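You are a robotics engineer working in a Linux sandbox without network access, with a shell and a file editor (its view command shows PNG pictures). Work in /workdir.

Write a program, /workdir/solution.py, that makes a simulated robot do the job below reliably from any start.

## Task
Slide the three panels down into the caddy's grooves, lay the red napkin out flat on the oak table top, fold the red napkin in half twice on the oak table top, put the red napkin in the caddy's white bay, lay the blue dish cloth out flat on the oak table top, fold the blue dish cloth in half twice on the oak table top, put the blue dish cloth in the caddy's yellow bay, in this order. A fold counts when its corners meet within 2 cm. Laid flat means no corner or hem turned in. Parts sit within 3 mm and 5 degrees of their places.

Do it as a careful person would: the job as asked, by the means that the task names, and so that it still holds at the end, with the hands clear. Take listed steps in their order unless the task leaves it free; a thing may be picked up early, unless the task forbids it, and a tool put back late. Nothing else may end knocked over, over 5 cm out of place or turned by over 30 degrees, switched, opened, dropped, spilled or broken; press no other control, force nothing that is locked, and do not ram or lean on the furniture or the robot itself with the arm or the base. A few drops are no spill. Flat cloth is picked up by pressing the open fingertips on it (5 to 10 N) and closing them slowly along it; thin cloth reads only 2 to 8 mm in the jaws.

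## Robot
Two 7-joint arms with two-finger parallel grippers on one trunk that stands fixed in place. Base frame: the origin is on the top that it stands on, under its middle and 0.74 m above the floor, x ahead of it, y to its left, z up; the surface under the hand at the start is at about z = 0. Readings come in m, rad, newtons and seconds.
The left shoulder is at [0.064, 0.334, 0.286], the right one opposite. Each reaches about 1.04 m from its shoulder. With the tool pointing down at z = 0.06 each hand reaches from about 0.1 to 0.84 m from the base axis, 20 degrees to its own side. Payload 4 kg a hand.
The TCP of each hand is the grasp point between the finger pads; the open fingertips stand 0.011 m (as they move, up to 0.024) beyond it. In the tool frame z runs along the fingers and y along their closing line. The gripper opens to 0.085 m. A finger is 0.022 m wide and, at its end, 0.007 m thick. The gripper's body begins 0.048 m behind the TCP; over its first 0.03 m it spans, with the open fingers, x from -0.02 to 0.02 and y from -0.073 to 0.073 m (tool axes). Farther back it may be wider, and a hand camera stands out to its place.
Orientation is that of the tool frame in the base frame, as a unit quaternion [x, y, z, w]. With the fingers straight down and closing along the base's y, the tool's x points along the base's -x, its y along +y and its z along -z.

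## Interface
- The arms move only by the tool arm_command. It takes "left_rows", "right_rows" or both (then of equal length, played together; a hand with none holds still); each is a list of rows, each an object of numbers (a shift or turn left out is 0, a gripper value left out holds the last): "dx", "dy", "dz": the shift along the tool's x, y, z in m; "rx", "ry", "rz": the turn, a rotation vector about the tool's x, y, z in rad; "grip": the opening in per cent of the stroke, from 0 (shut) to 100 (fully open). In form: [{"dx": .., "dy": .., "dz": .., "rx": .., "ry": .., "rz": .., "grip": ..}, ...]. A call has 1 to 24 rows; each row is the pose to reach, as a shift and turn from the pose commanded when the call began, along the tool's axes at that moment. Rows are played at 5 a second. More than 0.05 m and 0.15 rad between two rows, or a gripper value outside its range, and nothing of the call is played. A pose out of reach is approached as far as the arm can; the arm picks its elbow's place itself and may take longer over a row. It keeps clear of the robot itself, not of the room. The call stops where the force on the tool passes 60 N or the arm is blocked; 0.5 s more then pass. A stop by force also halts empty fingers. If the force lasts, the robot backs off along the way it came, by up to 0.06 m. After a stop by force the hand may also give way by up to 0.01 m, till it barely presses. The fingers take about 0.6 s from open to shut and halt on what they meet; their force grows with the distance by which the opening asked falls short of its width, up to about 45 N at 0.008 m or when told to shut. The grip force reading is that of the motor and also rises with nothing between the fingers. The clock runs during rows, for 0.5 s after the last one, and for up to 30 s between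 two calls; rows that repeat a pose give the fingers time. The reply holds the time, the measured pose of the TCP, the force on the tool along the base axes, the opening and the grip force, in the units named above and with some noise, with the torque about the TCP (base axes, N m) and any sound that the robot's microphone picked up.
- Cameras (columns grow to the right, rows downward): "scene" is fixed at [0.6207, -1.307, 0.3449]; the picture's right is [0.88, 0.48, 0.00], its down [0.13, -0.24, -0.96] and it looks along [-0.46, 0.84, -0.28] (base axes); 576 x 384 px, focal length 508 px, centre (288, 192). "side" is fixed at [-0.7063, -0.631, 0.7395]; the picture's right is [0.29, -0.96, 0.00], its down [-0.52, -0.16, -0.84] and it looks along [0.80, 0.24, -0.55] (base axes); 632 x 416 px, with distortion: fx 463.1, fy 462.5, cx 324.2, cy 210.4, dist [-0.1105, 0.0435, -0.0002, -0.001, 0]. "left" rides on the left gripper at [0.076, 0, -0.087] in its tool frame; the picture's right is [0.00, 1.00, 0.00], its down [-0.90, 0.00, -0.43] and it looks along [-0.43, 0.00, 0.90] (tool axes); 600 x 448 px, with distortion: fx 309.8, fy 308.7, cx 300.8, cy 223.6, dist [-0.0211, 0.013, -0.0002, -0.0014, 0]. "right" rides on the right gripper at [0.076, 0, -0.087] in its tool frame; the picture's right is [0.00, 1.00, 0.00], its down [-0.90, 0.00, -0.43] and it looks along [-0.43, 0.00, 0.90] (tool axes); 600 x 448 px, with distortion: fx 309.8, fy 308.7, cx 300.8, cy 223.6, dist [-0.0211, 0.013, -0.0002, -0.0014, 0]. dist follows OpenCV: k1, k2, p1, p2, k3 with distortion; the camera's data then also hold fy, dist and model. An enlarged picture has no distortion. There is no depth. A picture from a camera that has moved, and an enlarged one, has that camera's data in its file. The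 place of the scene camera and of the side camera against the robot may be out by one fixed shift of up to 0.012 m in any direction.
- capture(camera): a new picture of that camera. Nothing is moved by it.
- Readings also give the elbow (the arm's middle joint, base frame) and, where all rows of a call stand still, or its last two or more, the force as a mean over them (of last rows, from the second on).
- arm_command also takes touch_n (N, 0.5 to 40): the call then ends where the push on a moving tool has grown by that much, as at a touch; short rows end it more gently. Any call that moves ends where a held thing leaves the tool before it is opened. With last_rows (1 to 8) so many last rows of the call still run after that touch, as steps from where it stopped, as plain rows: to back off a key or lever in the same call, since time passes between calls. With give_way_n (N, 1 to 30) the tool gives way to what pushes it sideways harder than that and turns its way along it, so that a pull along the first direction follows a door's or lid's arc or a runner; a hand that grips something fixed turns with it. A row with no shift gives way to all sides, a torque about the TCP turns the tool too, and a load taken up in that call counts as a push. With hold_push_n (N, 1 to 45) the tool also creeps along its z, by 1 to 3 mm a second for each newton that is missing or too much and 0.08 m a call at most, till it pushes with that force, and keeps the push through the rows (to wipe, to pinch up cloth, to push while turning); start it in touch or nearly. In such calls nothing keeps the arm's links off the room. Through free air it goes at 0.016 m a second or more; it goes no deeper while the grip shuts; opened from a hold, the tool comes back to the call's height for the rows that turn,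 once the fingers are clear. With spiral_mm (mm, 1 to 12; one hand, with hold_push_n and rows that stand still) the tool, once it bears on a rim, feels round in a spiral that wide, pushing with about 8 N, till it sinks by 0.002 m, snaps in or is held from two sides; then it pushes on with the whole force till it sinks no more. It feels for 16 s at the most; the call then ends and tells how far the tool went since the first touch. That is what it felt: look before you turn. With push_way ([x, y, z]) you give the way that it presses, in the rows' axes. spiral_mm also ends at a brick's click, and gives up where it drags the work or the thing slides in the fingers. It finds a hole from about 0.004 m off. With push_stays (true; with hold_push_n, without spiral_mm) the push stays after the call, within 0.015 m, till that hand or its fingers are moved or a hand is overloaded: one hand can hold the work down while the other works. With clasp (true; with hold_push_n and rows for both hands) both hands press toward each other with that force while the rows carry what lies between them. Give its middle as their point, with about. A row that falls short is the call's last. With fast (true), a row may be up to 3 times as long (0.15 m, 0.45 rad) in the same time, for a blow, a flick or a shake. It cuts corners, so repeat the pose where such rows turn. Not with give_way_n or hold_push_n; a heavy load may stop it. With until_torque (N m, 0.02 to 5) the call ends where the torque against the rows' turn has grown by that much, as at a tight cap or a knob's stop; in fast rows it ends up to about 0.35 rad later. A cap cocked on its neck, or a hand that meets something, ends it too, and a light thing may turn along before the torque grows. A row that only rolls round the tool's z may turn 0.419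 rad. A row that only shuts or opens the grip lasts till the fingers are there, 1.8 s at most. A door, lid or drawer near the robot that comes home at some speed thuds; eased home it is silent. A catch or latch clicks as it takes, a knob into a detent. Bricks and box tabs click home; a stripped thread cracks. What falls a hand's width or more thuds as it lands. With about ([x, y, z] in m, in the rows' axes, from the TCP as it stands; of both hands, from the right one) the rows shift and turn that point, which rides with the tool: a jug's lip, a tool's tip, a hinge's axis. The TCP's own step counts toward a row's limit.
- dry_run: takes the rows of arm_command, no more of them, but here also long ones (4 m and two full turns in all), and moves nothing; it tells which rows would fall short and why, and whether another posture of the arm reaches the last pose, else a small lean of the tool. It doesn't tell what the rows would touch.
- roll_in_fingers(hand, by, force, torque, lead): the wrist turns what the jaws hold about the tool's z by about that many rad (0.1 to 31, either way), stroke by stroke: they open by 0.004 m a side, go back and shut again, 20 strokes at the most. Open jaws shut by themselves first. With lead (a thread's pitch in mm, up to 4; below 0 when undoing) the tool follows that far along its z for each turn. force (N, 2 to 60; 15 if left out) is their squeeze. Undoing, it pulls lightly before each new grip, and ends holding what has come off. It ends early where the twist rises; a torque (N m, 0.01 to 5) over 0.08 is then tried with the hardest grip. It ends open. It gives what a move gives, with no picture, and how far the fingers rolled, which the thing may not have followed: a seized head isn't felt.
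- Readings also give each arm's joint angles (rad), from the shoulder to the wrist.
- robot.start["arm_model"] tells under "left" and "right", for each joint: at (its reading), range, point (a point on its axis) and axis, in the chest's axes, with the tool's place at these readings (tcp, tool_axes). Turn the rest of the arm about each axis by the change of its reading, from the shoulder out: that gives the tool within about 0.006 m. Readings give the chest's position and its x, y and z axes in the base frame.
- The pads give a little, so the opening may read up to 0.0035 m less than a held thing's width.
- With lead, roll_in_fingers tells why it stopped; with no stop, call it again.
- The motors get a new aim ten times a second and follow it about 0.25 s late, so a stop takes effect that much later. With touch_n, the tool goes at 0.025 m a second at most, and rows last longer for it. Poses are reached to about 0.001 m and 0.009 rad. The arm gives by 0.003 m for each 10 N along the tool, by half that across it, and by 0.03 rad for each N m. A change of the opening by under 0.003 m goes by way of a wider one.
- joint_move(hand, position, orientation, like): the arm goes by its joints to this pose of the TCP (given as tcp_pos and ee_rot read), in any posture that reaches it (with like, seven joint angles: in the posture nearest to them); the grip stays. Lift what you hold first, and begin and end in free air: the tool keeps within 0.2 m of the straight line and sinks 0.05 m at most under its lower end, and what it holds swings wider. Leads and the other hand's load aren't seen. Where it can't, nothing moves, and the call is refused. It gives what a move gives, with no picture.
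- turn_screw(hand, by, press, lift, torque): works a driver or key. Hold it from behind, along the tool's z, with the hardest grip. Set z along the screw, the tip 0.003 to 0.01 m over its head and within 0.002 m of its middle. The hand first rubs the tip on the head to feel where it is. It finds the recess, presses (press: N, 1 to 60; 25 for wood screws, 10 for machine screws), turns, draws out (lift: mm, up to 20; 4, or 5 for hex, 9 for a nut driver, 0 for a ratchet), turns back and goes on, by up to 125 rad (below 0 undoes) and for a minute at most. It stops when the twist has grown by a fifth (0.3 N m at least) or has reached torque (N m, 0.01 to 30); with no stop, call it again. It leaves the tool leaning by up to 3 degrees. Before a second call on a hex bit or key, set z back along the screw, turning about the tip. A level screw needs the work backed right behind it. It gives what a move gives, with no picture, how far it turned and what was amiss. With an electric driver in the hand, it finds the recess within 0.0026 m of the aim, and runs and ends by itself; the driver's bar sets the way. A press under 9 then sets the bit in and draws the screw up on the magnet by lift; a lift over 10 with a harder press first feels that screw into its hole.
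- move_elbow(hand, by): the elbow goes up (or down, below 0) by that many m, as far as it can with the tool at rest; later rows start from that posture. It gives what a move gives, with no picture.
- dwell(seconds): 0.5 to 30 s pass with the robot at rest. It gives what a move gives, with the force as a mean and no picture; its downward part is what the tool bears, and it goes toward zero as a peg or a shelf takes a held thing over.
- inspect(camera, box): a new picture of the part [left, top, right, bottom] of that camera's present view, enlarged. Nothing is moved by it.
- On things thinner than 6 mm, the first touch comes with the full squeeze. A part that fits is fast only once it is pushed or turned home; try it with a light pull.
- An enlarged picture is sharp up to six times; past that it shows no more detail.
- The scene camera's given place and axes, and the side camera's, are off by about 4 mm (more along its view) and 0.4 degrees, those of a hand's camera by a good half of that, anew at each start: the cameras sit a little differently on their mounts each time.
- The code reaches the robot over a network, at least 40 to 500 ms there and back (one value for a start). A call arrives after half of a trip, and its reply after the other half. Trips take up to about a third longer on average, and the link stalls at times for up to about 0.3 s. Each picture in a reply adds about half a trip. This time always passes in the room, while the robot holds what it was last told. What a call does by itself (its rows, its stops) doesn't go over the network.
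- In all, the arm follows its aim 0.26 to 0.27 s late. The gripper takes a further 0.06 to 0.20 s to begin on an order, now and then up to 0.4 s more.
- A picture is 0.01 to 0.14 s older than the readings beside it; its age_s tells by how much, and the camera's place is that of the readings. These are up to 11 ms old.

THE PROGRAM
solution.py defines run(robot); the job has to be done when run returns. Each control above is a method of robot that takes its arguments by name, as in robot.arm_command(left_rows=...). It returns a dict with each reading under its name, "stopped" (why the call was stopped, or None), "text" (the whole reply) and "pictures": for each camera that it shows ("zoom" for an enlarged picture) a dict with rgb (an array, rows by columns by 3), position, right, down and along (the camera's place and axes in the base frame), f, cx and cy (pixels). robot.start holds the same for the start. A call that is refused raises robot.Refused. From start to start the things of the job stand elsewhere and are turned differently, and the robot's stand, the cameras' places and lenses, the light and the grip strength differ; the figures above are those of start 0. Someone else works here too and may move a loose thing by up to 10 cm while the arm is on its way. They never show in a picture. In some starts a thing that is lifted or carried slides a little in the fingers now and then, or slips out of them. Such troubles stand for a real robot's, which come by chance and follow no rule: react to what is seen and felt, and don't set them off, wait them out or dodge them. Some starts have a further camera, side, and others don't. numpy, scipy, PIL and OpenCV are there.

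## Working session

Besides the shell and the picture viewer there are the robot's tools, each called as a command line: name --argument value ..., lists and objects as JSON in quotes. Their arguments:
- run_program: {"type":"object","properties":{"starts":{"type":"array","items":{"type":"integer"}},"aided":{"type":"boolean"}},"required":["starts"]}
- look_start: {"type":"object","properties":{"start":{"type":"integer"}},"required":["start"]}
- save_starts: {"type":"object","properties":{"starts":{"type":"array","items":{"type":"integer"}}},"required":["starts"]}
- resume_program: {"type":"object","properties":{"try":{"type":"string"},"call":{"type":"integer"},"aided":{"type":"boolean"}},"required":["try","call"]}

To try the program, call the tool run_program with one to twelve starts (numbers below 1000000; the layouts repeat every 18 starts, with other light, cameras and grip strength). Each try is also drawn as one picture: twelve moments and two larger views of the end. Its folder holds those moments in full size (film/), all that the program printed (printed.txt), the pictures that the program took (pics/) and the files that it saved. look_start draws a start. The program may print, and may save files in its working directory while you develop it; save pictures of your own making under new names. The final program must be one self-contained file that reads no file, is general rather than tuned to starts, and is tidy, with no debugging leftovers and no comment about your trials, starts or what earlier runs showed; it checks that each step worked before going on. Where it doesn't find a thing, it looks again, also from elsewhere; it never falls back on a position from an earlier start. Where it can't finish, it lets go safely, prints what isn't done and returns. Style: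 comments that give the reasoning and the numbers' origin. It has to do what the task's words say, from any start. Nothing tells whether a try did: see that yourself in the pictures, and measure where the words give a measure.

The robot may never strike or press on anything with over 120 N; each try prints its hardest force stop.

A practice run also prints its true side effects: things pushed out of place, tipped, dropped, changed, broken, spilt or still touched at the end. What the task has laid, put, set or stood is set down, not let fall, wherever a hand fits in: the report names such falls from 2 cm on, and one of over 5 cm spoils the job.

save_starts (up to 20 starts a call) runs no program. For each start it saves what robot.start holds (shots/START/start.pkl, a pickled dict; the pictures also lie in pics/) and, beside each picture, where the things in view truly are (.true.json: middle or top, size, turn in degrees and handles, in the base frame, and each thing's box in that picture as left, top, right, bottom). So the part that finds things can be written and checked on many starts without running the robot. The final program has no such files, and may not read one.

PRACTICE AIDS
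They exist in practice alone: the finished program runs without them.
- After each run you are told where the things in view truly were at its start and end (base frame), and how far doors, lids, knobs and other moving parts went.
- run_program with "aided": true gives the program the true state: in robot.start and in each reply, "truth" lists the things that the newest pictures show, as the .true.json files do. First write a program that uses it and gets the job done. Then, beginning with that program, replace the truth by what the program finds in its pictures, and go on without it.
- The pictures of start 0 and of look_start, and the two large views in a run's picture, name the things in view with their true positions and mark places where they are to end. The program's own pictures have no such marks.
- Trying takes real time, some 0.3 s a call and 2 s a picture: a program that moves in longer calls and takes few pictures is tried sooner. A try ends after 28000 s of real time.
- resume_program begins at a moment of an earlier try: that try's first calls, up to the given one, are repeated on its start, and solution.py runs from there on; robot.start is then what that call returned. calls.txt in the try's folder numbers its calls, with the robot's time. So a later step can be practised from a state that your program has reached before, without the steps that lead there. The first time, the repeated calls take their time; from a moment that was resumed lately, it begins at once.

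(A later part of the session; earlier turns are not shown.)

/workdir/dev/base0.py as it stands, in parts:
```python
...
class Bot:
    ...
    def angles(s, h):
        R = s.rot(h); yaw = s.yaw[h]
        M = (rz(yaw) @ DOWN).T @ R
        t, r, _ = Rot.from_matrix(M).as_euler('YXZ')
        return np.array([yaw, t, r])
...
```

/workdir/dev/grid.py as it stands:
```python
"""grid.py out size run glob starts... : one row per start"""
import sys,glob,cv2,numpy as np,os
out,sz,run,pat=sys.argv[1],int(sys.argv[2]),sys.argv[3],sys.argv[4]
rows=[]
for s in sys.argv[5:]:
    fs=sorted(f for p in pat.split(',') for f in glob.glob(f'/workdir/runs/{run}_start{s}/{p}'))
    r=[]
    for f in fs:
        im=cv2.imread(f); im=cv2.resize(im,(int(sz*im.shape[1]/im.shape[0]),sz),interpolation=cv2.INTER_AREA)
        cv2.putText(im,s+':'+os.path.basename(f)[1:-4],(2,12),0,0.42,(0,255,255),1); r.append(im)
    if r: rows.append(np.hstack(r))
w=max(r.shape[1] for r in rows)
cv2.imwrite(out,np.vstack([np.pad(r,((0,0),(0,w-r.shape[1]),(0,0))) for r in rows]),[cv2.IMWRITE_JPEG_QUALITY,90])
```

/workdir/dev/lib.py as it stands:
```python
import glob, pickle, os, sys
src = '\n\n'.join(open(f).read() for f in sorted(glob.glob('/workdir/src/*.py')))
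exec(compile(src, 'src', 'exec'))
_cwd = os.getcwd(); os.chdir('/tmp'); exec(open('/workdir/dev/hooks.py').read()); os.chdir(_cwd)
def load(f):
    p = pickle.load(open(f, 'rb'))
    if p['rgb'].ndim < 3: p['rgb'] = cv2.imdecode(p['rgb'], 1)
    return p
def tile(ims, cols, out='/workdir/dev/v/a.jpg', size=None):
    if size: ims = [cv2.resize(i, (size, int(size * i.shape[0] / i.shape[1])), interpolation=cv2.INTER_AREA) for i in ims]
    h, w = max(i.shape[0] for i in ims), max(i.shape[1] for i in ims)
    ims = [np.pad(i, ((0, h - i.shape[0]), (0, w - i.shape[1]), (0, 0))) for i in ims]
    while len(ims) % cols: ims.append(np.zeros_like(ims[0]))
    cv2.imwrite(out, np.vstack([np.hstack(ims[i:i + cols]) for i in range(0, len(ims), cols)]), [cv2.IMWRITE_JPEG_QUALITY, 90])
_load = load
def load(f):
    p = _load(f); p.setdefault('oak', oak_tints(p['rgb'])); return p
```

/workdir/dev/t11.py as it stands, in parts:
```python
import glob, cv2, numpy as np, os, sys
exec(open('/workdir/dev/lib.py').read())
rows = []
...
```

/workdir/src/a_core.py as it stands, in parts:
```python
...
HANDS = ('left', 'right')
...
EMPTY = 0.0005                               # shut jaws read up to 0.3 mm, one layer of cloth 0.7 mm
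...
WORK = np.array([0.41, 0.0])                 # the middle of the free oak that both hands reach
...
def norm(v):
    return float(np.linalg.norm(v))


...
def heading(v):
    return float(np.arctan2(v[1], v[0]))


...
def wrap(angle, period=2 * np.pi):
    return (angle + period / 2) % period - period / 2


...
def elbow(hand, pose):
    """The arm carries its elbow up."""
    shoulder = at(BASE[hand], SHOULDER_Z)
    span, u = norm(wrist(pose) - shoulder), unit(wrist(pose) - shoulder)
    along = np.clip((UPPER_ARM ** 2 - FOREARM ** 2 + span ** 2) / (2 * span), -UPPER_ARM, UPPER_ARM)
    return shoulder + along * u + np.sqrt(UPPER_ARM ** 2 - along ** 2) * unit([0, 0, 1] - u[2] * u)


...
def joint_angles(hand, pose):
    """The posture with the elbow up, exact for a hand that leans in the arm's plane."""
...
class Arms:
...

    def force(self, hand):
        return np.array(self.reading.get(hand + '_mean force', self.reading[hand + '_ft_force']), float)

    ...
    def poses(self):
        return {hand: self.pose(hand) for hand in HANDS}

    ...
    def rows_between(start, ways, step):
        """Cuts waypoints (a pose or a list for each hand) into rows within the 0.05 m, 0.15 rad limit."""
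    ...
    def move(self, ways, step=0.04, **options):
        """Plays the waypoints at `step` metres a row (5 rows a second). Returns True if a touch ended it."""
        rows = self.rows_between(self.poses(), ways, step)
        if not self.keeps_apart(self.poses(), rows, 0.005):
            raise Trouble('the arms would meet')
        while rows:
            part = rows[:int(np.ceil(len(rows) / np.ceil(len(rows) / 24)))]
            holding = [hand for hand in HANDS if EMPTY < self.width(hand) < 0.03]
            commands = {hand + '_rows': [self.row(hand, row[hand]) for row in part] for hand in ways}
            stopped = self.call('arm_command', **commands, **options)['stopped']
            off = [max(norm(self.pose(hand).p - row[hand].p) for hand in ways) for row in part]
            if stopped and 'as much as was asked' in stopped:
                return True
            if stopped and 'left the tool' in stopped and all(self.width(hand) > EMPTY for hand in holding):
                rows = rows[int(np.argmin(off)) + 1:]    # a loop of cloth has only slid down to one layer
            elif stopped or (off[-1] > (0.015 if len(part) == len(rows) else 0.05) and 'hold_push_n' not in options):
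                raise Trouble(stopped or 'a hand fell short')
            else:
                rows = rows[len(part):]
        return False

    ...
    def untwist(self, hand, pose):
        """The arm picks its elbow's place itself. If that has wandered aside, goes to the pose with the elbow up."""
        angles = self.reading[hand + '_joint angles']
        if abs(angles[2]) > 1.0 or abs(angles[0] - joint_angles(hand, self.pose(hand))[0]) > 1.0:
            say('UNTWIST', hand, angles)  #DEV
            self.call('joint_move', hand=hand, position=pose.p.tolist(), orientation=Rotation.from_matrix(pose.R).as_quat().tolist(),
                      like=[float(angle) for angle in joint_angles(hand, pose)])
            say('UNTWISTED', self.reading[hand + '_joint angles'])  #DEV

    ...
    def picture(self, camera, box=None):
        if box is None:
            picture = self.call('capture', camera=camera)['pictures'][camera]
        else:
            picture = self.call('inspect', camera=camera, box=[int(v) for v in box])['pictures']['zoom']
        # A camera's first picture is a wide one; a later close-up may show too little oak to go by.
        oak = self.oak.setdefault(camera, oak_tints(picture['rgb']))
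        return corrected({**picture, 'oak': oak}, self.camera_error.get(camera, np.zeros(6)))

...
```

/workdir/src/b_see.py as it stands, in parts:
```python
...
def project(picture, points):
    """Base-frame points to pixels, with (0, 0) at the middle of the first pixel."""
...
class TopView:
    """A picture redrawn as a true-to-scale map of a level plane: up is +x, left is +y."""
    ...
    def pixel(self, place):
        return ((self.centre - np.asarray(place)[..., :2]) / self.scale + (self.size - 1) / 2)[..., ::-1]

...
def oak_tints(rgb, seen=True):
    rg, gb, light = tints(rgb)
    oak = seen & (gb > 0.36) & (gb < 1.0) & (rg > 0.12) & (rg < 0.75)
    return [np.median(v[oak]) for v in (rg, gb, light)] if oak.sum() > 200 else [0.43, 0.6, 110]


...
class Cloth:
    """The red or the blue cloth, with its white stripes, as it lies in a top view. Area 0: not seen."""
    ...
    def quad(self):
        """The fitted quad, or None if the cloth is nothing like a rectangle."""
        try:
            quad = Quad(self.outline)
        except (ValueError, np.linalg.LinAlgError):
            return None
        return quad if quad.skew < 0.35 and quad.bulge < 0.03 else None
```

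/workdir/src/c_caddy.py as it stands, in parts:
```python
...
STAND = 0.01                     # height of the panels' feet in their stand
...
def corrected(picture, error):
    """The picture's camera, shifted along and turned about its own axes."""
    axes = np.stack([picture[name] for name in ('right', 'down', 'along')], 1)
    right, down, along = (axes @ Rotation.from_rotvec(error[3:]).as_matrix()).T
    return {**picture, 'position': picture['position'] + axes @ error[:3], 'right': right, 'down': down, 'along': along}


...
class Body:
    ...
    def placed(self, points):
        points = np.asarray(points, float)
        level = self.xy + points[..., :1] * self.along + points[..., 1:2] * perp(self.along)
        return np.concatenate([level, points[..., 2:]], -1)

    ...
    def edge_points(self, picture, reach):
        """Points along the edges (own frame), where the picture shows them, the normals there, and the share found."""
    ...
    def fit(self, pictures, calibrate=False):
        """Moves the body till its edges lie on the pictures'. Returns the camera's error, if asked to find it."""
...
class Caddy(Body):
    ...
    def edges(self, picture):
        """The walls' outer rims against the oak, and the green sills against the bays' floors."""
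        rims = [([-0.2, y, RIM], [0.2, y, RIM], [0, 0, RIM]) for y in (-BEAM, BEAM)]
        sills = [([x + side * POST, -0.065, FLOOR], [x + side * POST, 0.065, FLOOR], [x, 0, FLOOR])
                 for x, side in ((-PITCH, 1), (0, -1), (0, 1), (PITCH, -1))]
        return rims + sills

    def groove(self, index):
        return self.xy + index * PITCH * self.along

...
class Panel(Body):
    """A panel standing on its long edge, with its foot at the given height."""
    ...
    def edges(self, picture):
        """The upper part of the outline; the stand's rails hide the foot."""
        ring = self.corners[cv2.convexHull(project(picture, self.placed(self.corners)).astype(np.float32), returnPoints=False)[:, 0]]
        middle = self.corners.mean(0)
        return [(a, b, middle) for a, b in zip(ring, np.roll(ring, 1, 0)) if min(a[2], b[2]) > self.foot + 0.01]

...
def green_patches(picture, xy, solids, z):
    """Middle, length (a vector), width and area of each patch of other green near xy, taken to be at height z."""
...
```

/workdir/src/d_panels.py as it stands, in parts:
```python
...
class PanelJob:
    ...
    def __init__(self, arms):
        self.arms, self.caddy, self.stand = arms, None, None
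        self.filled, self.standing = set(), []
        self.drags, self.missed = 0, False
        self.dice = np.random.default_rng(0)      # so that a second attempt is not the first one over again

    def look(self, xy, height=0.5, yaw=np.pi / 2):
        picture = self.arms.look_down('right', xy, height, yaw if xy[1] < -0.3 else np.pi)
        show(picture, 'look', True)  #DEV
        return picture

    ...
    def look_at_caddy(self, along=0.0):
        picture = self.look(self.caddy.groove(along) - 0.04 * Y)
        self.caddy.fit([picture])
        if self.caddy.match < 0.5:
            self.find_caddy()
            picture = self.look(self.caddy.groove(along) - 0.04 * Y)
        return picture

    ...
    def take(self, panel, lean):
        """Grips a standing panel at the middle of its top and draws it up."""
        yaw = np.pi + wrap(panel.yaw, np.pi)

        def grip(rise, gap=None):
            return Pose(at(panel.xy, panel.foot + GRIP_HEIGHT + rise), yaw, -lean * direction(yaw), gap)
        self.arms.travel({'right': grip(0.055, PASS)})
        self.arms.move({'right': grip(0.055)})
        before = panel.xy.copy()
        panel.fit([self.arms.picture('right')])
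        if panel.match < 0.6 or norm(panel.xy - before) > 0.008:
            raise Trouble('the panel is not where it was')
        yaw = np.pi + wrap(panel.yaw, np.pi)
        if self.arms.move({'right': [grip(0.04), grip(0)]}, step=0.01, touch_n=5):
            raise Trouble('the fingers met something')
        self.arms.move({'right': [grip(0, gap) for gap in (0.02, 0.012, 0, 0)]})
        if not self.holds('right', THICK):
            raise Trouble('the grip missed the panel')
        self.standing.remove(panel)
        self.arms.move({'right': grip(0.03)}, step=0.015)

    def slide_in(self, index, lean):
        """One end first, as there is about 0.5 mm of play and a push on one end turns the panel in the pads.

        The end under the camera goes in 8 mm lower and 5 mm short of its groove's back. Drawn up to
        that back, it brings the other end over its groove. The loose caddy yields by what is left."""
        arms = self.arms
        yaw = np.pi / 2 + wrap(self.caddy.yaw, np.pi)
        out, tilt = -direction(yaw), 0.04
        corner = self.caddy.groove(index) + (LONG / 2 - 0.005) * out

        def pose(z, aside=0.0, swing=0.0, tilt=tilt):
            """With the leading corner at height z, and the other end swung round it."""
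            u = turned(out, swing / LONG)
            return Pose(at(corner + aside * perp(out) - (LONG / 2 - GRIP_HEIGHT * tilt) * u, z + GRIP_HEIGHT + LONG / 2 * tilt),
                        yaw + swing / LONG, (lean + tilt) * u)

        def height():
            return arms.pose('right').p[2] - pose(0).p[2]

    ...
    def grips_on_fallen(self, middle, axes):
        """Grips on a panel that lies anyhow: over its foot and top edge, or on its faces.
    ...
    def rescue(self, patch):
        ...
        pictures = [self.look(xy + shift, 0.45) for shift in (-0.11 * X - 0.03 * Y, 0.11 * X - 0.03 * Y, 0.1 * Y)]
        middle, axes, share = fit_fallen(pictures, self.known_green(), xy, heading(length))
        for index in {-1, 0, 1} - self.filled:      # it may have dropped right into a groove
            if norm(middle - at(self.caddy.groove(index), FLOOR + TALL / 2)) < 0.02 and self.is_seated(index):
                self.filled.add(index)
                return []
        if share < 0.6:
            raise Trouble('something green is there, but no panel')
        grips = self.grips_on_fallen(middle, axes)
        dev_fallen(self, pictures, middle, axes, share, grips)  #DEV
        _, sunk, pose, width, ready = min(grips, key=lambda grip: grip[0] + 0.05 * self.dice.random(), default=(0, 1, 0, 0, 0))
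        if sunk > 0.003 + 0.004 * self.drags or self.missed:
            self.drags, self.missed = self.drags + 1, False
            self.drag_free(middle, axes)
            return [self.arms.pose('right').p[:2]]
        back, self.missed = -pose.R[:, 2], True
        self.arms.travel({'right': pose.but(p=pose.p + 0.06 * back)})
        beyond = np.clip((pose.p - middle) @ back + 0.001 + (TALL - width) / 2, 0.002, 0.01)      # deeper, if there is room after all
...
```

```bash
cd /workdir; cat > dev/t19.py <<'E'
exec(open('/workdir/dev/lib.py').read())
import json
fs = sorted(glob.glob('runs/018_start10/p*look*.pkl'))
p0 = load(fs[0]); oak = oak_tints(p0['rgb'])
pic = load(fs[3])
j = json.load(open('runs/018_start10/pics/016_zoom.json'))
axes = np.stack([j[n] for n in ('right','down','along')], 1); axes2 = np.stack([pic[n] for n in ('right','down','along')], 1)
err = np.r_[axes.T @ (pic['position'] - np.array(j['position'])), Rotation.from_matrix(axes.T @ axes2).as_rotvec()]
print(err)
for t in pic['truth']:
    if 'panel' in t['name']: print(t['centre'], t['yaw'])
P = []
for middle, length, width, _ in green_patches(pic, np.array([0.2,-0.8]), [], STAND + 0.045):
    if 0.17 < norm(length) < 0.23 and width < 0.045:
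        p = Panel(middle, heading(length)); p.fit([pic]); print(p.xy, np.degrees(p.yaw), p.match); P.append(p)
p = max(P, key=lambda p: p.xy[1]); ims = []
for n in ('020', '033'):
    q = {k: np.array(v) if isinstance(v, list) and k != 'dist' else v for k, v in json.load(open('runs/018_start10/pics/%s_right.json' % n)).items()}
    q['rgb'] = cv2.imread('runs/018_start10/pics/%s_right.png' % n)[:, :, ::-1].copy(); q['oak'] = oak; q = corrected(q, err)
    r = Panel(p.xy, p.yaw); im = q['rgb'].copy()
    for a, b, _ in r.edges(q): cv2.line(im, *[tuple(int(v) for v in project(q, r.placed(x))) for x in (a, b)], (255, 0, 255), 1)
    for reach in (20, 8, 3): print(reach, r.edge_points(q, reach)[3])
    for u in r.edge_points(q, 20)[1]: cv2.circle(im, tuple(int(v) for v in u), 1, (255, 255, 0), -1)
    r.fit([q]); print(r.xy - p.xy, r.yaw - p.yaw, r.match)
    for a, b, _ in r.edges(q): cv2.line(im, *[tuple(int(v) for v in project(q, r.placed(x))) for x in (a, b)], (0, 0, 255), 1)
    ims.append(im[:, :, ::-1])
tile(ims, 2)
E
python3 dev/t19.py
```

```text
[ 0.00221306 -0.0022479  -0.00092094 -0.00531048 -0.00037801 -0.00103439]
[0.09, -0.777, 0.043] -13.0
[0.08, -0.822, 0.043] -13.0
[0.069, -0.867, 0.043] -13.0
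[ 0.06775515 -0.86768593] -12.645774327644068 1.0
[ 0.07760439 -0.82292075] -12.781094687661655 1.0
[ 0.08768407 -0.77787238] -12.661471796573558 1.0
20 0.7023809523809523
8 0.6547619047619048
3 0.6428571428571429
[-0.00389474  0.00083823] -0.000604267706983852 0.5909090909090909
20 1.0
8 1.0
3 1.0
[ 0.00116097 -0.00064379] -0.0005574735402584796 1.0
```

View /workdir/dev/v/a.jpg

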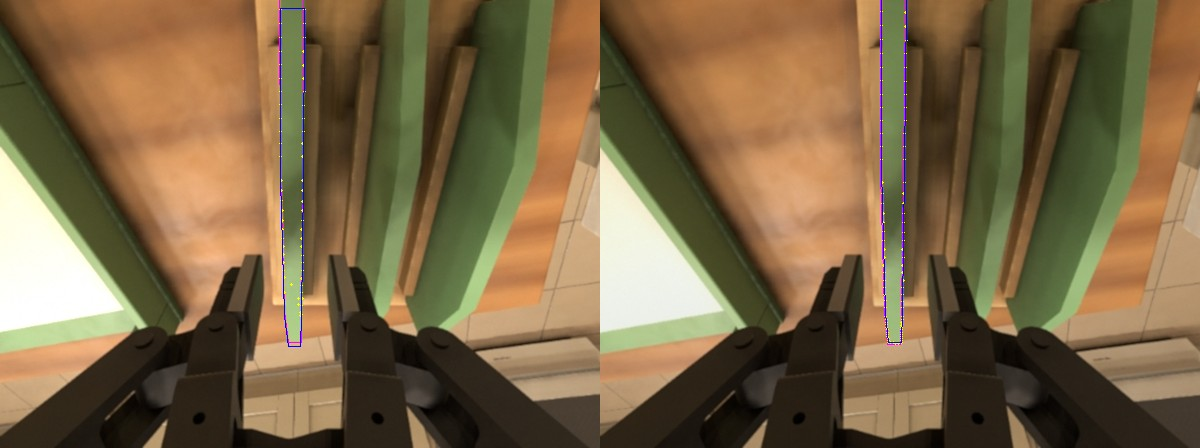

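```bash
cd /workdir; python3 - <<'E'
import re
def sub(f, a, b):
    s = open(f).read(); assert s.count(a) == 1, (f, a, s.count(a)); open(f, 'w').write(s.replace(a, b))
A, D = 'src/a_core.py', 'src/d_panels.py'
sub(A, """        oak = self.oak.setdefault(camera, oak_tints(picture['rgb']))
""", """        own = oak_tints(picture['rgb'])
        first = self.oak.setdefault(camera, own)
        oak = (first[0], first[1], max(first[2], own[2]))      # the exposure adapts from picture to picture
""")
sub(A, """            if stopped and 'left the tool' in stopped and all(self.width(hand) > EMPTY for hand in holding):
                rows = rows[int(np.argmin(off)) + 1:]    # a loop of cloth has only slid down to one layer
""", """            if stopped and 'left the tool' in stopped and all(self.width(hand) > EMPTY for hand in holding):
                # A loop of cloth has only slid down to one layer: go on from where the hands stand.
                rows = rows[min(int(np.argmin(off)) + 1, len(rows) - 1):]
                rows = self.rows_between(self.poses(), rows[0], step) + rows[1:]
""")
sub(A, "holding = [hand for hand in HANDS if EMPTY < self.width(hand) < 0.03]", "holding = [hand for hand in HANDS if self.width(hand) > EMPTY]")
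sub(A, """        angles = self.reading[hand + '_joint angles']
        if abs(angles[2]) > 1.0 or abs(angles[0] - joint_angles(hand, self.pose(hand))[0]) > 1.0:
""", """        angles = self.reading[hand + '_joint angles']
        if abs(angles[2]) > 1.5 or norm(self.reading[hand + '_elbow'] - elbow(hand, self.pose(hand))) > 0.12:
""")
sub(D, """        if self.arms.move({'right': [grip(0.04), grip(0)]}, step=0.01, touch_n=5):
            raise""", """        self.arms.move({'right': [grip(0.04), grip(0)]}, step=0.01, touch_n=5)
        if self.arms.pose('right').p[2] > grip(0.003).p[2]:
            raise""")
sub(D, """                if 0.17 < norm(length) < 0.23 and width < 0.045:""", """                if 0.17 < norm(length) < 0.23 and width < 0.045 and not self.caddy.height(middle):""")
sub(D, """        yaw = np.pi / 2 + wrap(self.caddy.yaw, np.pi)
        # Close to its own""", """        if self.nudged:
            self.look_at_caddy()
        yaw = np.pi / 2 + wrap(self.caddy.yaw, np.pi)
        # Close to its own""")
sub(D, """        picture = self.look(self.caddy.groove(along) - 0.04 * Y)
        self.caddy.fit([picture])
""", """        picture, self.nudged = self.look(self.caddy.groove(along) - 0.04 * Y), False
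        self.caddy.fit([picture])
""")
sub(D, "self.drags, self.missed = 0, False\n        self.dice", "self.drags, self.missed, self.nudged = 0, False, False\n        self.dice")
sub(D, """        grips = self.grips_on_fallen(middle, axes)
""", """        grips, self.nudged = self.grips_on_fallen(middle, axes), True      # the caddy is loose, and may shift in the rescue
""")
E
grep -n "left the tool" -r runs/01[0-8]*/log.txt | cut -c1-260 | head -30; grep -h "_elbow" runs/018_start10/log.txt | head -2
```

```text
runs/010_start0/log.txt:18:#136 t=408 ['stopped in row 4 (left hand): the held thing left the tool; the commanded pose is now the measured one']
runs/010_start10/log.txt:14:#114 t=352 ['stopped in row 4 (left hand): the held thing left the tool; the commanded pose is now the measured one']
runs/010_start12/log.txt:10:#99 t=306 ['stopped in row 4 (left hand): the held thing left the tool; the commanded pose is now the measured one']
runs/010_start4/log.txt:7:#48 t=130 ['stopped in row 7 (right hand): the held thing left the tool; the commanded pose is now the measured one']
runs/010_start9/log.txt:89:#126 t=405 ['stops so far: 1, the hardest at 60 N', 'stopped in row 4 (left hand): the held thing left the tool; the commanded pose is now the measured one']
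runs/011_start10/log.txt:21:#106 t=288 ['stopped in row 3 (right hand): the held thing left the tool; the commanded pose is now the measured one']
runs/011_start3/log.txt:6:#37 t=100 ['stopped in row 3 (left hand): the held thing left the tool; the commanded pose is now the measured one']
runs/013_start12/log.txt:25:#103 t=256 ['stopped in row 3 (right hand): the held thing left the tool; the commanded pose is now the measured one']
runs/013_start17/log.txt:61:#230 t=563 ['stopped in row 6 (left hand): the held thing left the tool; the commanded pose is now the measured one']
runs/014_start18/log.txt:9:#23 t=41 ['stopped in row 11 (right hand): the held thing left the tool; the commanded pose is now the measured one']
runs/014_start18/log.txt:22:<run_path>.Trouble: stopped in row 11 (right hand): the held thing left the tool; the commanded pose is now the measured one
runs/014_start20/log.txt:43:#77 t=154 ['stopped in row 15 (right hand): the held thing left the tool; the commanded pose is now the measured one']
runs/014_start20/log.txt:56:<run_path>.Trouble: stopped in row 15 (right hand): the held thing left the tool; the commanded pose is now the measured one
runs/016_start1/log.txt:9:#43 t=80 ['heard: thud', 'stopped in row 9 (right hand): the held thing left the tool; the commanded pose is now the measured one']
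runs/016_start5/log.txt:27:#111 t=206 ['stopped in row 19 (right hand): the held thing left the tool; the commanded pose is now the measured one']
runs/017_start0/log.txt:35:#158 t=326 ['stopped in row 2 (right hand): the held thing left the tool; the commanded pose is now the measured one']
runs/017_start2/log.txt:57:#286 t=565 ['stopped in row 5 (right hand): the held thing left the tool; the commanded pose is now the measured one']
runs/017_start3/log.txt:43:#201 t=416 ['heard: thud', 'stopped in row 13 (right hand): the held thing left the tool; the commanded pose is now the measured one']
runs/017_start3/log.txt:44:#201 t=416 TROUBLE stopped in row 13 (right hand): the held thing left the tool; the commanded pose is now the measured one
runs/017_start6/log.txt:52:#239 t=507 ['stopped in row 17 (right hand): the held thing left the tool; the commanded pose is now the measured one']
runs/017_start6/log.txt:53:#239 t=507 TROUBLE stopped in row 17 (right hand): the held thing left the tool; the commanded pose is now the measured one
runs/017_start7/log.txt:9:#43 t=80 ['stopped in row 12 (right hand): the held thing left the tool; the commanded pose is now the measured one']
runs/018_start10/log.txt:46:#183 t=370 ['heard: thud', 'stopped in row 16 (right hand): the held thing left the tool; the commanded pose is now the measured one']
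runs/018_start10/log.txt:53:#217 t=438 ['stopped in row 3 (right hand): the held thing left the tool; the commanded pose is now the measured one']
runs/018_start3/log.txt:32:#147 t=332 ['heard: thud', 'stopped in row 16 (right hand): the held thing left the tool; the commanded pose is now the measured one']
runs/018_start3/log.txt:33:#147 t=332 TROUBLE stopped in row 16 (right hand): the held thing left the tool; the commanded pose is now the measured one
runs/018_start6/log.txt:18:#79 t=186 ['heard: thud', 'stopped in row 24 (right hand): the held thing left the tool; the commanded pose is now the measured one']
runs/018_start7/log.txt:23:#82 t=203 ['heard: thud', 'stopped in row 20 (right hand): the held thing left the tool; the commanded pose is now the measured one']
runs/018_start7/log.txt:39:#156 t=381 ['stopped in row 12 (right hand): the held thing left the tool; the commanded pose is now the measured one']
runs/018_start7/log.txt:40:#156 t=381 TROUBLE stopped in row 12 (right hand): the held thing left the tool; the commanded pose is now the measured one
```

```bash
cd /workdir; python3 - <<'E'
def sub(f, a, b):
    s = open(f).read(); assert s.count(a) == 1, (f, a, s.count(a)); open(f, 'w').write(s.replace(a, b))
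A, D = 'src/a_core.py', 'src/d_panels.py'
sub(A, "holding = [hand for hand in HANDS if self.width(hand) > EMPTY]", "holding = self.holding()")
sub(A, "and all(self.width(hand) > EMPTY for hand in holding):", "and holding and holding == self.holding():")
sub(A, """    def force(self, hand):""", """    def holding(self):
        return [hand for hand in HANDS if self.width(hand) > EMPTY and self.reading[hand + '_grip_force'] > 5]

    def force(self, hand):""")
E
grep -n "def transfer" -A28 dev/exp7.py | cut -c1-220 | head -50; ls runs | grep "01[23]_" | tr '\n' ' '; python3 dev/grid.py dev/v/a.jpg 250 012 'x*fold1*.jpg,x*fold2*.jpg,x*moved*.jpg,x*zhang*.jpg,x*zanchor*' 0 1 2 3 4 5
```

```text
10:def transfer(job, cl, how, u1, u2):
11-    a = job.arms; q = cl.quad(); u2, l2, l1 = q.axis(u2); u1 = q.axis(u1)[0]; c = q.centre; h = 'right'
12-    dg = unit(u1 + u2)
13-    spot, closing, w, way, hang = {'T1': (c + (l2 / 2 - 0.02) * u2, u2, 0.05, u2, 0.12), 'T2': (c + (l2 / 2 - 0.032) * u2, u2, 0.045, u2, 0.11),
14-        'T3': (c + (l2 / 2 - 0.016) * u2, u1, 0.045, u2, 0.135), 'T4': (c + l2 / 2 * u2 + l1 / 2 * u1 - 0.025 * dg, dg, 0.05, dg, 0.17), 'T5': (c, u2, 0.05, None, 0.07), 'T6': (c, dg, 0.05, None, 0.09)}[how]
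15-    y = min(yaws_for(h, spot, closing), key=lambda y: abs(y - np.pi)); draw(cl, [(spot, closing, w)], how)
16-    job.reach_and_pinch({h: fingertips(spot, 0, y, gap=w)}, 9)
17-    F = lambda xy, z, lean=UPRIGHT: fingertips(xy, z, y, lean)
18-    end = WORK + (spot - c)
19-    if way is None:
20-        a.move({h: [F(spot, 0.16), F(end + 0.1 * Y, 0.16), F(end, 0.16)]}, step=0.03); peek(a, a.pose(h).p - [0, 0, 0.07], 0.13, 'z' + how)
21-        a.move({h: F(end, 0.012)}, step=0.015); press_open(job, h, 0 * X, w, 0)
22-    else:
23-        s = end - hang * way
24-        a.move({h: [F(spot, hang + 0.08), F(s + 0.1 * Y, hang + 0.08), F(s, hang + 0.08)]}, step=0.03); peek(a, a.pose(h).p - [0, 0, 0.09], 0.13, 'z' + how)
25-        lean = 0.4 * way if how != 'T3' else UPRIGHT
26-        L = F(end, 0.016, lean)
27-        a.move({h: [F(s, hang + 0.005), F(end - 0.015 * way, 0.02, lean), L]}, step=0.02)
28-        if how == 'T3': press_open(job, h, 0 * X, w, 0)
29-        else: a.move({h: [L.but(gap=0.015), L.but(gap=0.028), L.but(gap=0.028), L.but(shift=0.012 * way, rise=0.04), L.but(z=CRUISE, lean=UPRIGHT)]}, step=0.02)
30-
31-def safely(job, f, *args):
32-    try: return f(*args)
33-    except Trouble as t:
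34-        say('TROUBLE', t)
35-        a = job.arms; held = [h for h in HANDS if a.width(h) < 0.02]
36-        if held:
37-            a.move({h: a.pose(h).but(z=min(a.pose(h).p[2], 0.05)) for h in held}); job.let_go(held)
38-
012_start0 012_start1 012_start10 012_start11 012_start2 012_start3 012_start4 012_start5 012_start6 012_start7 012_start8 012_start9 013_start12 013_start13 013_start14 013_start15 013_start16 013_start17 
```

View /workdir/dev/v/a.jpg

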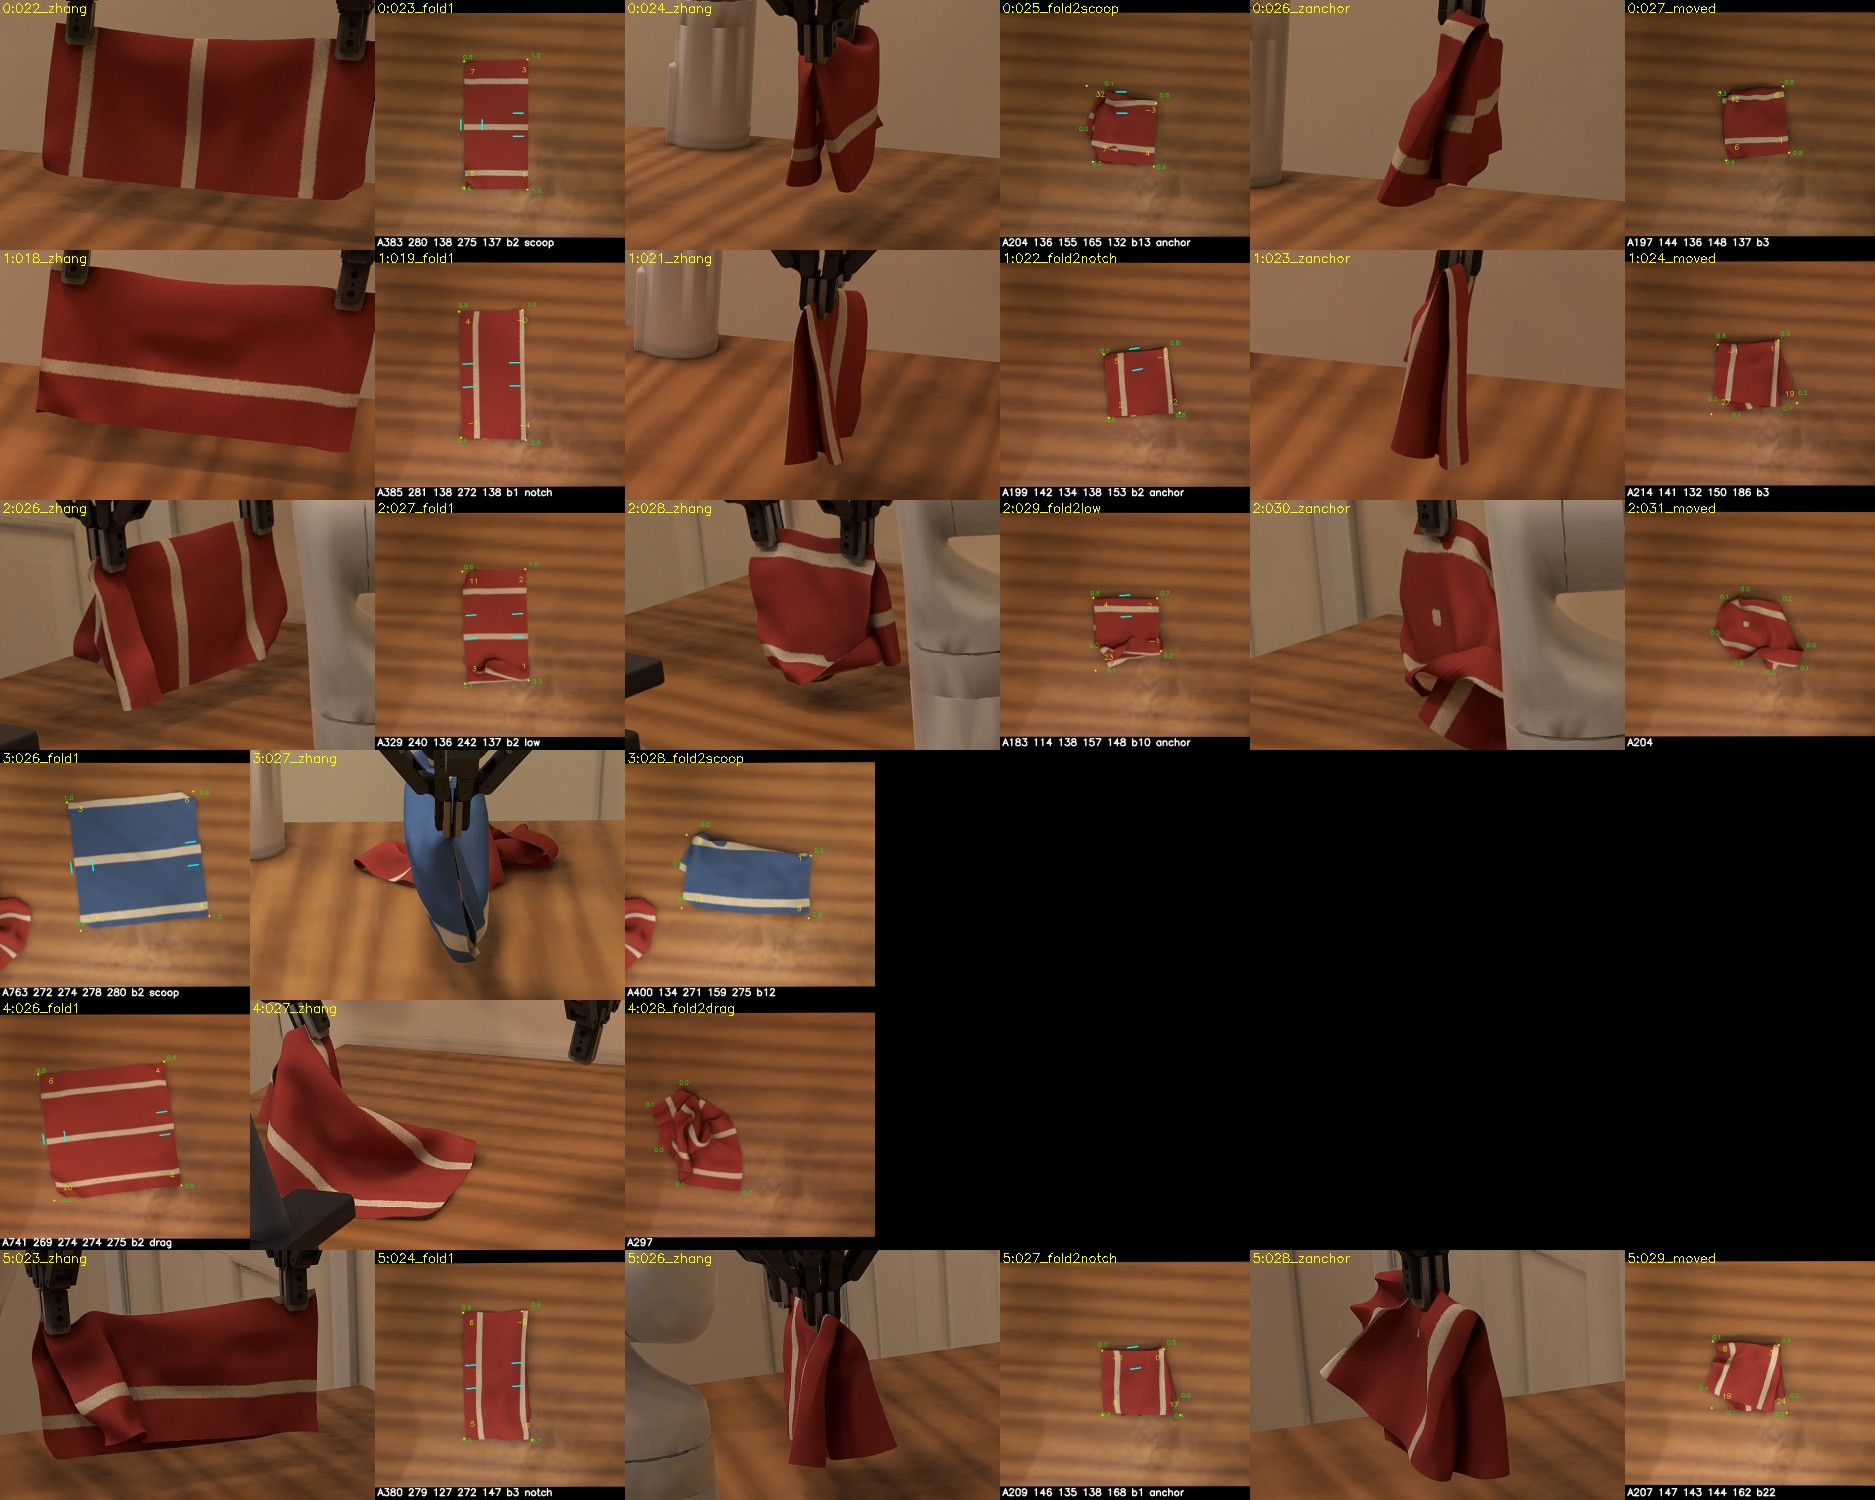

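```bash
cd /workdir; for d in runs/012_start{0..11} runs/013_start{12..17}; do echo -n "${d#runs/}: "; grep RESULT $d/log.txt | sed 's/.*RESULT //; s/plain/p/; s/iron//; s/None/-/' | tr '\n' '|' | cut -c1-330; echo; done
```

```text
012_start0: p A658 -|p A722 7 28 8 15|flipwipe A749 10 4 9 8|P A750 7 3 9 7|Z A750 8 4 8 7|flipp A748 5 11 7 4|F A750 6 11 7 3|Z A753 6 9 8 3|

012_start1: zed A597 -|zed A726 19 11 15 0|flipp A734 6 35 11 9|P A751 5 8 3 -1|Z A752 6 6 3 -1|flipwipe A758 5 0 5 2|

012_start2: zed A605 20 14 7 8|zed A689 52 12 13 11|flipwipe A710 1 34 6 28|F A725 6 26 3 29|Z A728 5 26 4 28|flipwipe A627 -14 30 10 8|P A629 -15 32 9 8|Z A647 -15 28 8 12|

012_start3: p A594 -|p A740 11 23 10 12|flipwipe A668 15 -18 11 18|F A676 18 -10 15 14|Z A731 21 -1 14 8|flipp A728 6 28 4 15|P A748 6 12 4 16|Z A763 4 9 3 14|

012_start4: zed A375 -|zed A697 6 25 9 12|flipp A603 13 -2 14 6|P A613 8 -3 13 5|Z A620 8 -4 13 4|zed A713 34 6 26 14|flipwipe A736 2 9 10 20|F A727 2 9 11 29|Z A741 2 4 6 20|

012_start5: zed A571 -|zed A712 20 8 50 -0|flipwipe A734 11 21 1 23|P A757 11 4 2 8|Z A760 7 4 2 7|flipwipe A759 6 -3 14 4|F A759 6 -2 12 4|Z A761 7 -3 4 4|

012_start6: p A529 -|p A708 -1 29 1 4|flipwipe A729 19 3 9 4|F A723 33 3 10 3|Z A731 31 3 11 3|flipp A733 -0 14 1 16|P A741 -1 10 1 6|Z A741 -0 7 2 6|

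012_start7: zed A588 -|zed A752 16 2 2 20|flipp A750 5 14 8 24|F A747 6 15 9 24|Z A766 6 7 2 24|flipwipe A767 37 4 20 7|P A780 9 4 17 6|Z A783 10 3 14 7|

012_start8: zed A519 -|zed A707 37 1 5 5|flipwipe A636 -21 17 18 18|P A497 -|zed A702 10 7 43 9|flipwipe A743 4 12 -2 15|F A741 4 11 -2 17|Z A742 4 10 -2 14|

012_start9: p A653 -|p A730 5 28 10 9|flipwipe A734 17 3 19 9|P A745 7 4 23 8|Z A748 8 3 21 3|flipp A723 5 12 9 25|F A746 3 12 9 16|Z A754 3 12 6 1|

012_start10: zed A617 -|zed A696 3 47 7 19|flipp A729 20 5 25 9|F A721 36 5 22 9|Z A732 35 5 23 8|flipwipe A672 11 18 6 22|P A739 6 13 3 22|Z A747 5 5 1 20|

012_start11: zed A756 14 1 3 15|flipwipe A765 -1 8 9 23|F A766 -2 8 9 24|Z A772 0 9 2 23|flipwipe A751 2 8 1 24|P A752 3 7 1 23|Z A767 2 8 2 23|

013_start12: p A549 -|p A716 15 10 32 -1|flipwipe A655 13 39 -8 18|P A741 2 9 2 4|Z A740 3 10 2 4|flipp A719 10 7 1 28|F A720 4 7 1 26|Z A739 5 7 1 10|

013_start13: zed A656 -9 22 3 34|flipp A661 30 7 15 3|P A731 7 6 14 7|Z A730 7 6 8 7|flipwipe A744 3 9 6 12|F A737 3 13 7 18|Z A747 2 5 7 7|

013_start14: zed A477 -5 9 14 2|zed A701 -0 19 27 10|flipwipe A730 10 4 23 14|F A725 12 4 14 25|Z A738 10 5 10 10|flipwipe A736 6 -1 7 16|P A734 5 -0 6 19|Z A735 4 -1 6 21|

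013_start15: p A518 -|p A706 2 9 24 16|flipwipe A741 22 15 10 2|F A741 22 15 11 2|Z A751 22 1 12 1|flipp A744 7 23 2 12|P A511 -|

013_start16: zed A562 -|zed A731 14 12 17 2|flipp A723 11 35 1 14|P A748 5 9 4 14|Z A755 5 6 4 5|flipwipe A748 6 -2 21 4|F A741 6 -1 27 5|Z A741 7 -0 26 5|

013_start17: zed A341 -|zed A362 -|zed A345 -|zed A204 -|zed A156 -|zed A621 18 17 10 -4|zed A694 28 8 28 6|flipwipe A599 2 -17 6 23|P A602 -0 -16 6 18|Z A603 2 -17 6 16|zed A726 5 18 16 14|flipwipe A737 14 1 6 10|F A734 20 2 6 13|Z A745 16 1 5 1|
```

```bash
cd /workdir; cat > dev/t20.py <<'E'
exec(open('/workdir/dev/lib.py').read())
ims = []
for f in sorted(glob.glob('runs/01[23]_*/p*ironZ.pkl')):
    p = load(f); cl = Cloth(TopView(p, WORK, 0.27), 'blue' if int(f.split('start')[1].split('/')[0]) % 4 == 3 else 'red'); q = cl.quad()
    if q is None: continue
    for c, d, m in zip(q.corners, q.inward, q.missing):
        if 0.0055 < m < 0.016:
            v = TopView(p, c + 0.012 * d, 0.025, scale=0.0004); im = v.rgb[:, :, ::-1].copy()
            cv2.circle(im, tuple(int(x) for x in v.pixel(c)), 2, (0, 255, 255), -1)
            cv2.putText(im, '%.1f' % (1e3 * m), (2, 14), 0, 0.5, (255, 255, 255), 1); ims.append((m, im))
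ims = [i for m, i in sorted(ims, key=lambda x: x[0])]
print(len(ims), p['rgb'].shape, p['f']); tile(ims, 10)
E
python3 dev/t20.py
```

```text
55 (447, 600, 3) 513.8
```

View /workdir/dev/v/a.jpg

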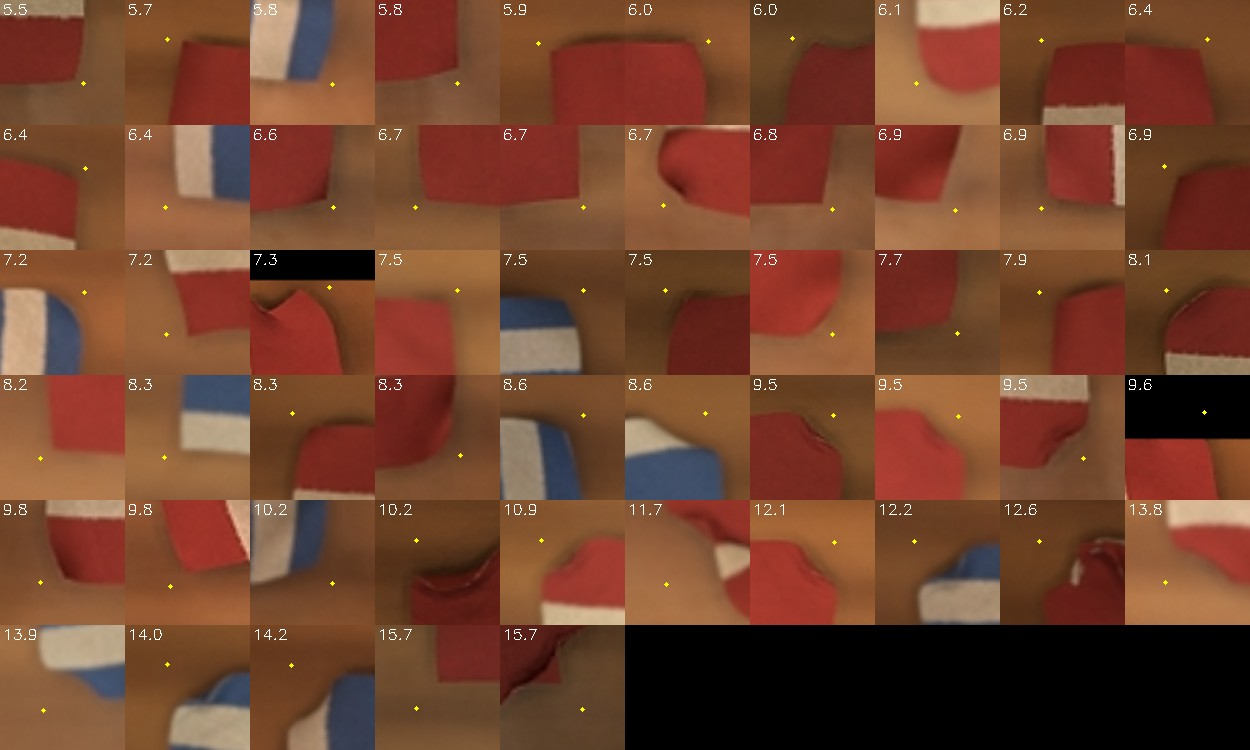

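```bash
cd /workdir; ls runs/013_start15/x* | tail -12 | xargs -n1 basename | tr '\n' ' '; tail -22 runs/013_start15/log.txt | cut -c1-200; python3 - <<'E'
exec(open('/workdir/dev/lib.py').read())
fs = sorted(glob.glob('runs/013_start15/x*.jpg')); i = max(k for k, f in enumerate(fs) if 'flip' in f)
gs = sorted(glob.glob('runs/012_start8/x*.jpg')); j = min(k for k, f in enumerate(gs) if 'flip' in f)
ims = [cv2.resize(cv2.imread(f), (400, 360)) for f in (fs[i:i + 4] + sorted(glob.glob('runs/013_start15/film/*'))[-1:] + gs[j:j + 5])]
print(fs[i:i+4], gs[j:j+5]); tile(ims, 5)
E
```

```text
x011_zc0preF.jpg x012_zc1preF.jpg x013_zc2preF.jpg x014_ironF.jpg x015_zc0preZ.jpg x016_zc1preZ.jpg x017_zc2preZ.jpg x018_ironZ.jpg x019_flip.jpg x020_zc1preP.jpg x021_zc3preP.jpg x022_ironP.jpg #48 t=128 taut real=389 l [0.23, 0.069, 0.342] w0.0029 F[0.6, -2.0, -0.2] | r [0.229, -0.15, 0.342] w0.0019 F[0.3, 1.0, -0.1]
#53 t=139 RESULT plain A706 2 9 24 16
#56 t=149 down gap 0.050 real=449 l [0.29, -0.133, 0.022] w0.0502 F[-0.2, 0.9, 2.6] | r [0.523, -0.151, 0.022] w0.0504 F[0.3, -0.3, 0.5]
#57 t=157 pinched real=482 l [0.295, -0.133, 0.026] w0.0023 F[5.8, 0.7, 5.6] | r [0.52, -0.149, 0.026] w0.0040 F[-5.2, 0.7, 5.5]
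#60 t=167 taut real=528 l [0.229, 0.076, 0.344] w0.0023 F[0.4, -1.3, -1.2] | r [0.231, -0.154, 0.344] w0.0030 F[0.3, 0.1, 0.0]
#67 t=182 RESULT flipwipe A741 22 15 10 2
#74 t=194 pressed real=611 l [0.38, 0.38, 0.302] w0.0852 F[0.0, -0.2, 0.2] | r [0.351, -0.209, 0.023] w0.0487 F[1.0, 1.0, 4.5]
#79 t=206 pressed real=642 l [0.38, 0.38, 0.3] w0.0852 F[0.3, 0.1, -0.0] | r [0.589, -0.204, 0.025] w0.0360 F[-1.0, 0.6, 5.0]
#84 t=217 pressed real=676 l [0.379, 0.38, 0.3] w0.0852 F[-0.1, 0.2, 0.2] | r [0.578, 0.046, 0.026] w0.0282 F[-0.4, -1.3, 5.3]
#88 t=224 RESULT ironF A741 22 15 11 2
#95 t=234 pressed real=719 l [0.38, 0.38, 0.3] w0.0852 F[-0.1, 0.1, -0.1] | r [0.356, -0.204, 0.02] w0.0624 F[0.6, 0.4, 5.7]
#100 t=245 pressed real=747 l [0.38, 0.38, 0.3] w0.0852 F[-0.2, 0.2, -0.1] | r [0.569, -0.195, 0.021] w0.0554 F[-0.7, 0.9, 5.3]
#105 t=256 pressed real=774 l [0.38, 0.38, 0.3] w0.0852 F[0.0, -0.1, -0.3] | r [0.558, 0.022, 0.022] w0.0524 F[-0.5, -1.2, 5.7]
#109 t=261 RESULT ironZ A751 22 1 12 1
#112 t=269 down gap 0.050 real=799 l [0.545, 0.017, 0.022] w0.0505 F[-0.1, 0.4, 1.0] | r [0.575, -0.218, 0.023] w0.0502 F[0.0, -0.9, -0.4]
#113 t=276 pinched real=837 l [0.546, 0.01, 0.026] w0.0086 F[0.3, -5.3, 6.1] | r [0.575, -0.214, 0.025] w0.0019 F[-3.0, 3.9, 6.6]
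#115 t=283 taut real=871 l [0.59, 0.085, 0.341] w0.0019 F[0.9, -2.4, -0.3] | r [0.59, -0.162, 0.341] w0.0019 F[-0.2, 2.1, -0.9]
#120 t=297 RESULT flipplain A744 7 23 2 12
#126 t=306 pressed real=938 l [0.38, 0.38, 0.3] w0.0856 F[0.0, -0.1, -0.1] | r [0.499, -0.175, 0.019] w0.0663 F[0.5, -0.3, 4.1]
#131 t=317 pressed real=978 l [0.282, 0.064, 0.022] w0.0436 F[0.9, -0.6, 3.6] | r [0.402, -0.379, 0.301] w0.0865 F[-0.1, -0.2, -0.3]
#135 t=323 RESULT ironP A511 None
#135 t=323 END real=1001
['runs/013_start15/x019_flip.jpg', 'runs/013_start15/x020_zc1preP.jpg', 'runs/013_start15/x021_zc3preP.jpg', 'runs/013_start15/x022_ironP.jpg'] ['runs/012_start8/x010_flip.jpg', 'runs/012_start8/x011_zc1preP.jpg', 'runs/012_start8/x012_zc2preP.jpg', 'runs/012_start8/x013_zc3preP.jpg', 'runs/012_start8/x014_ironP.jpg']
```

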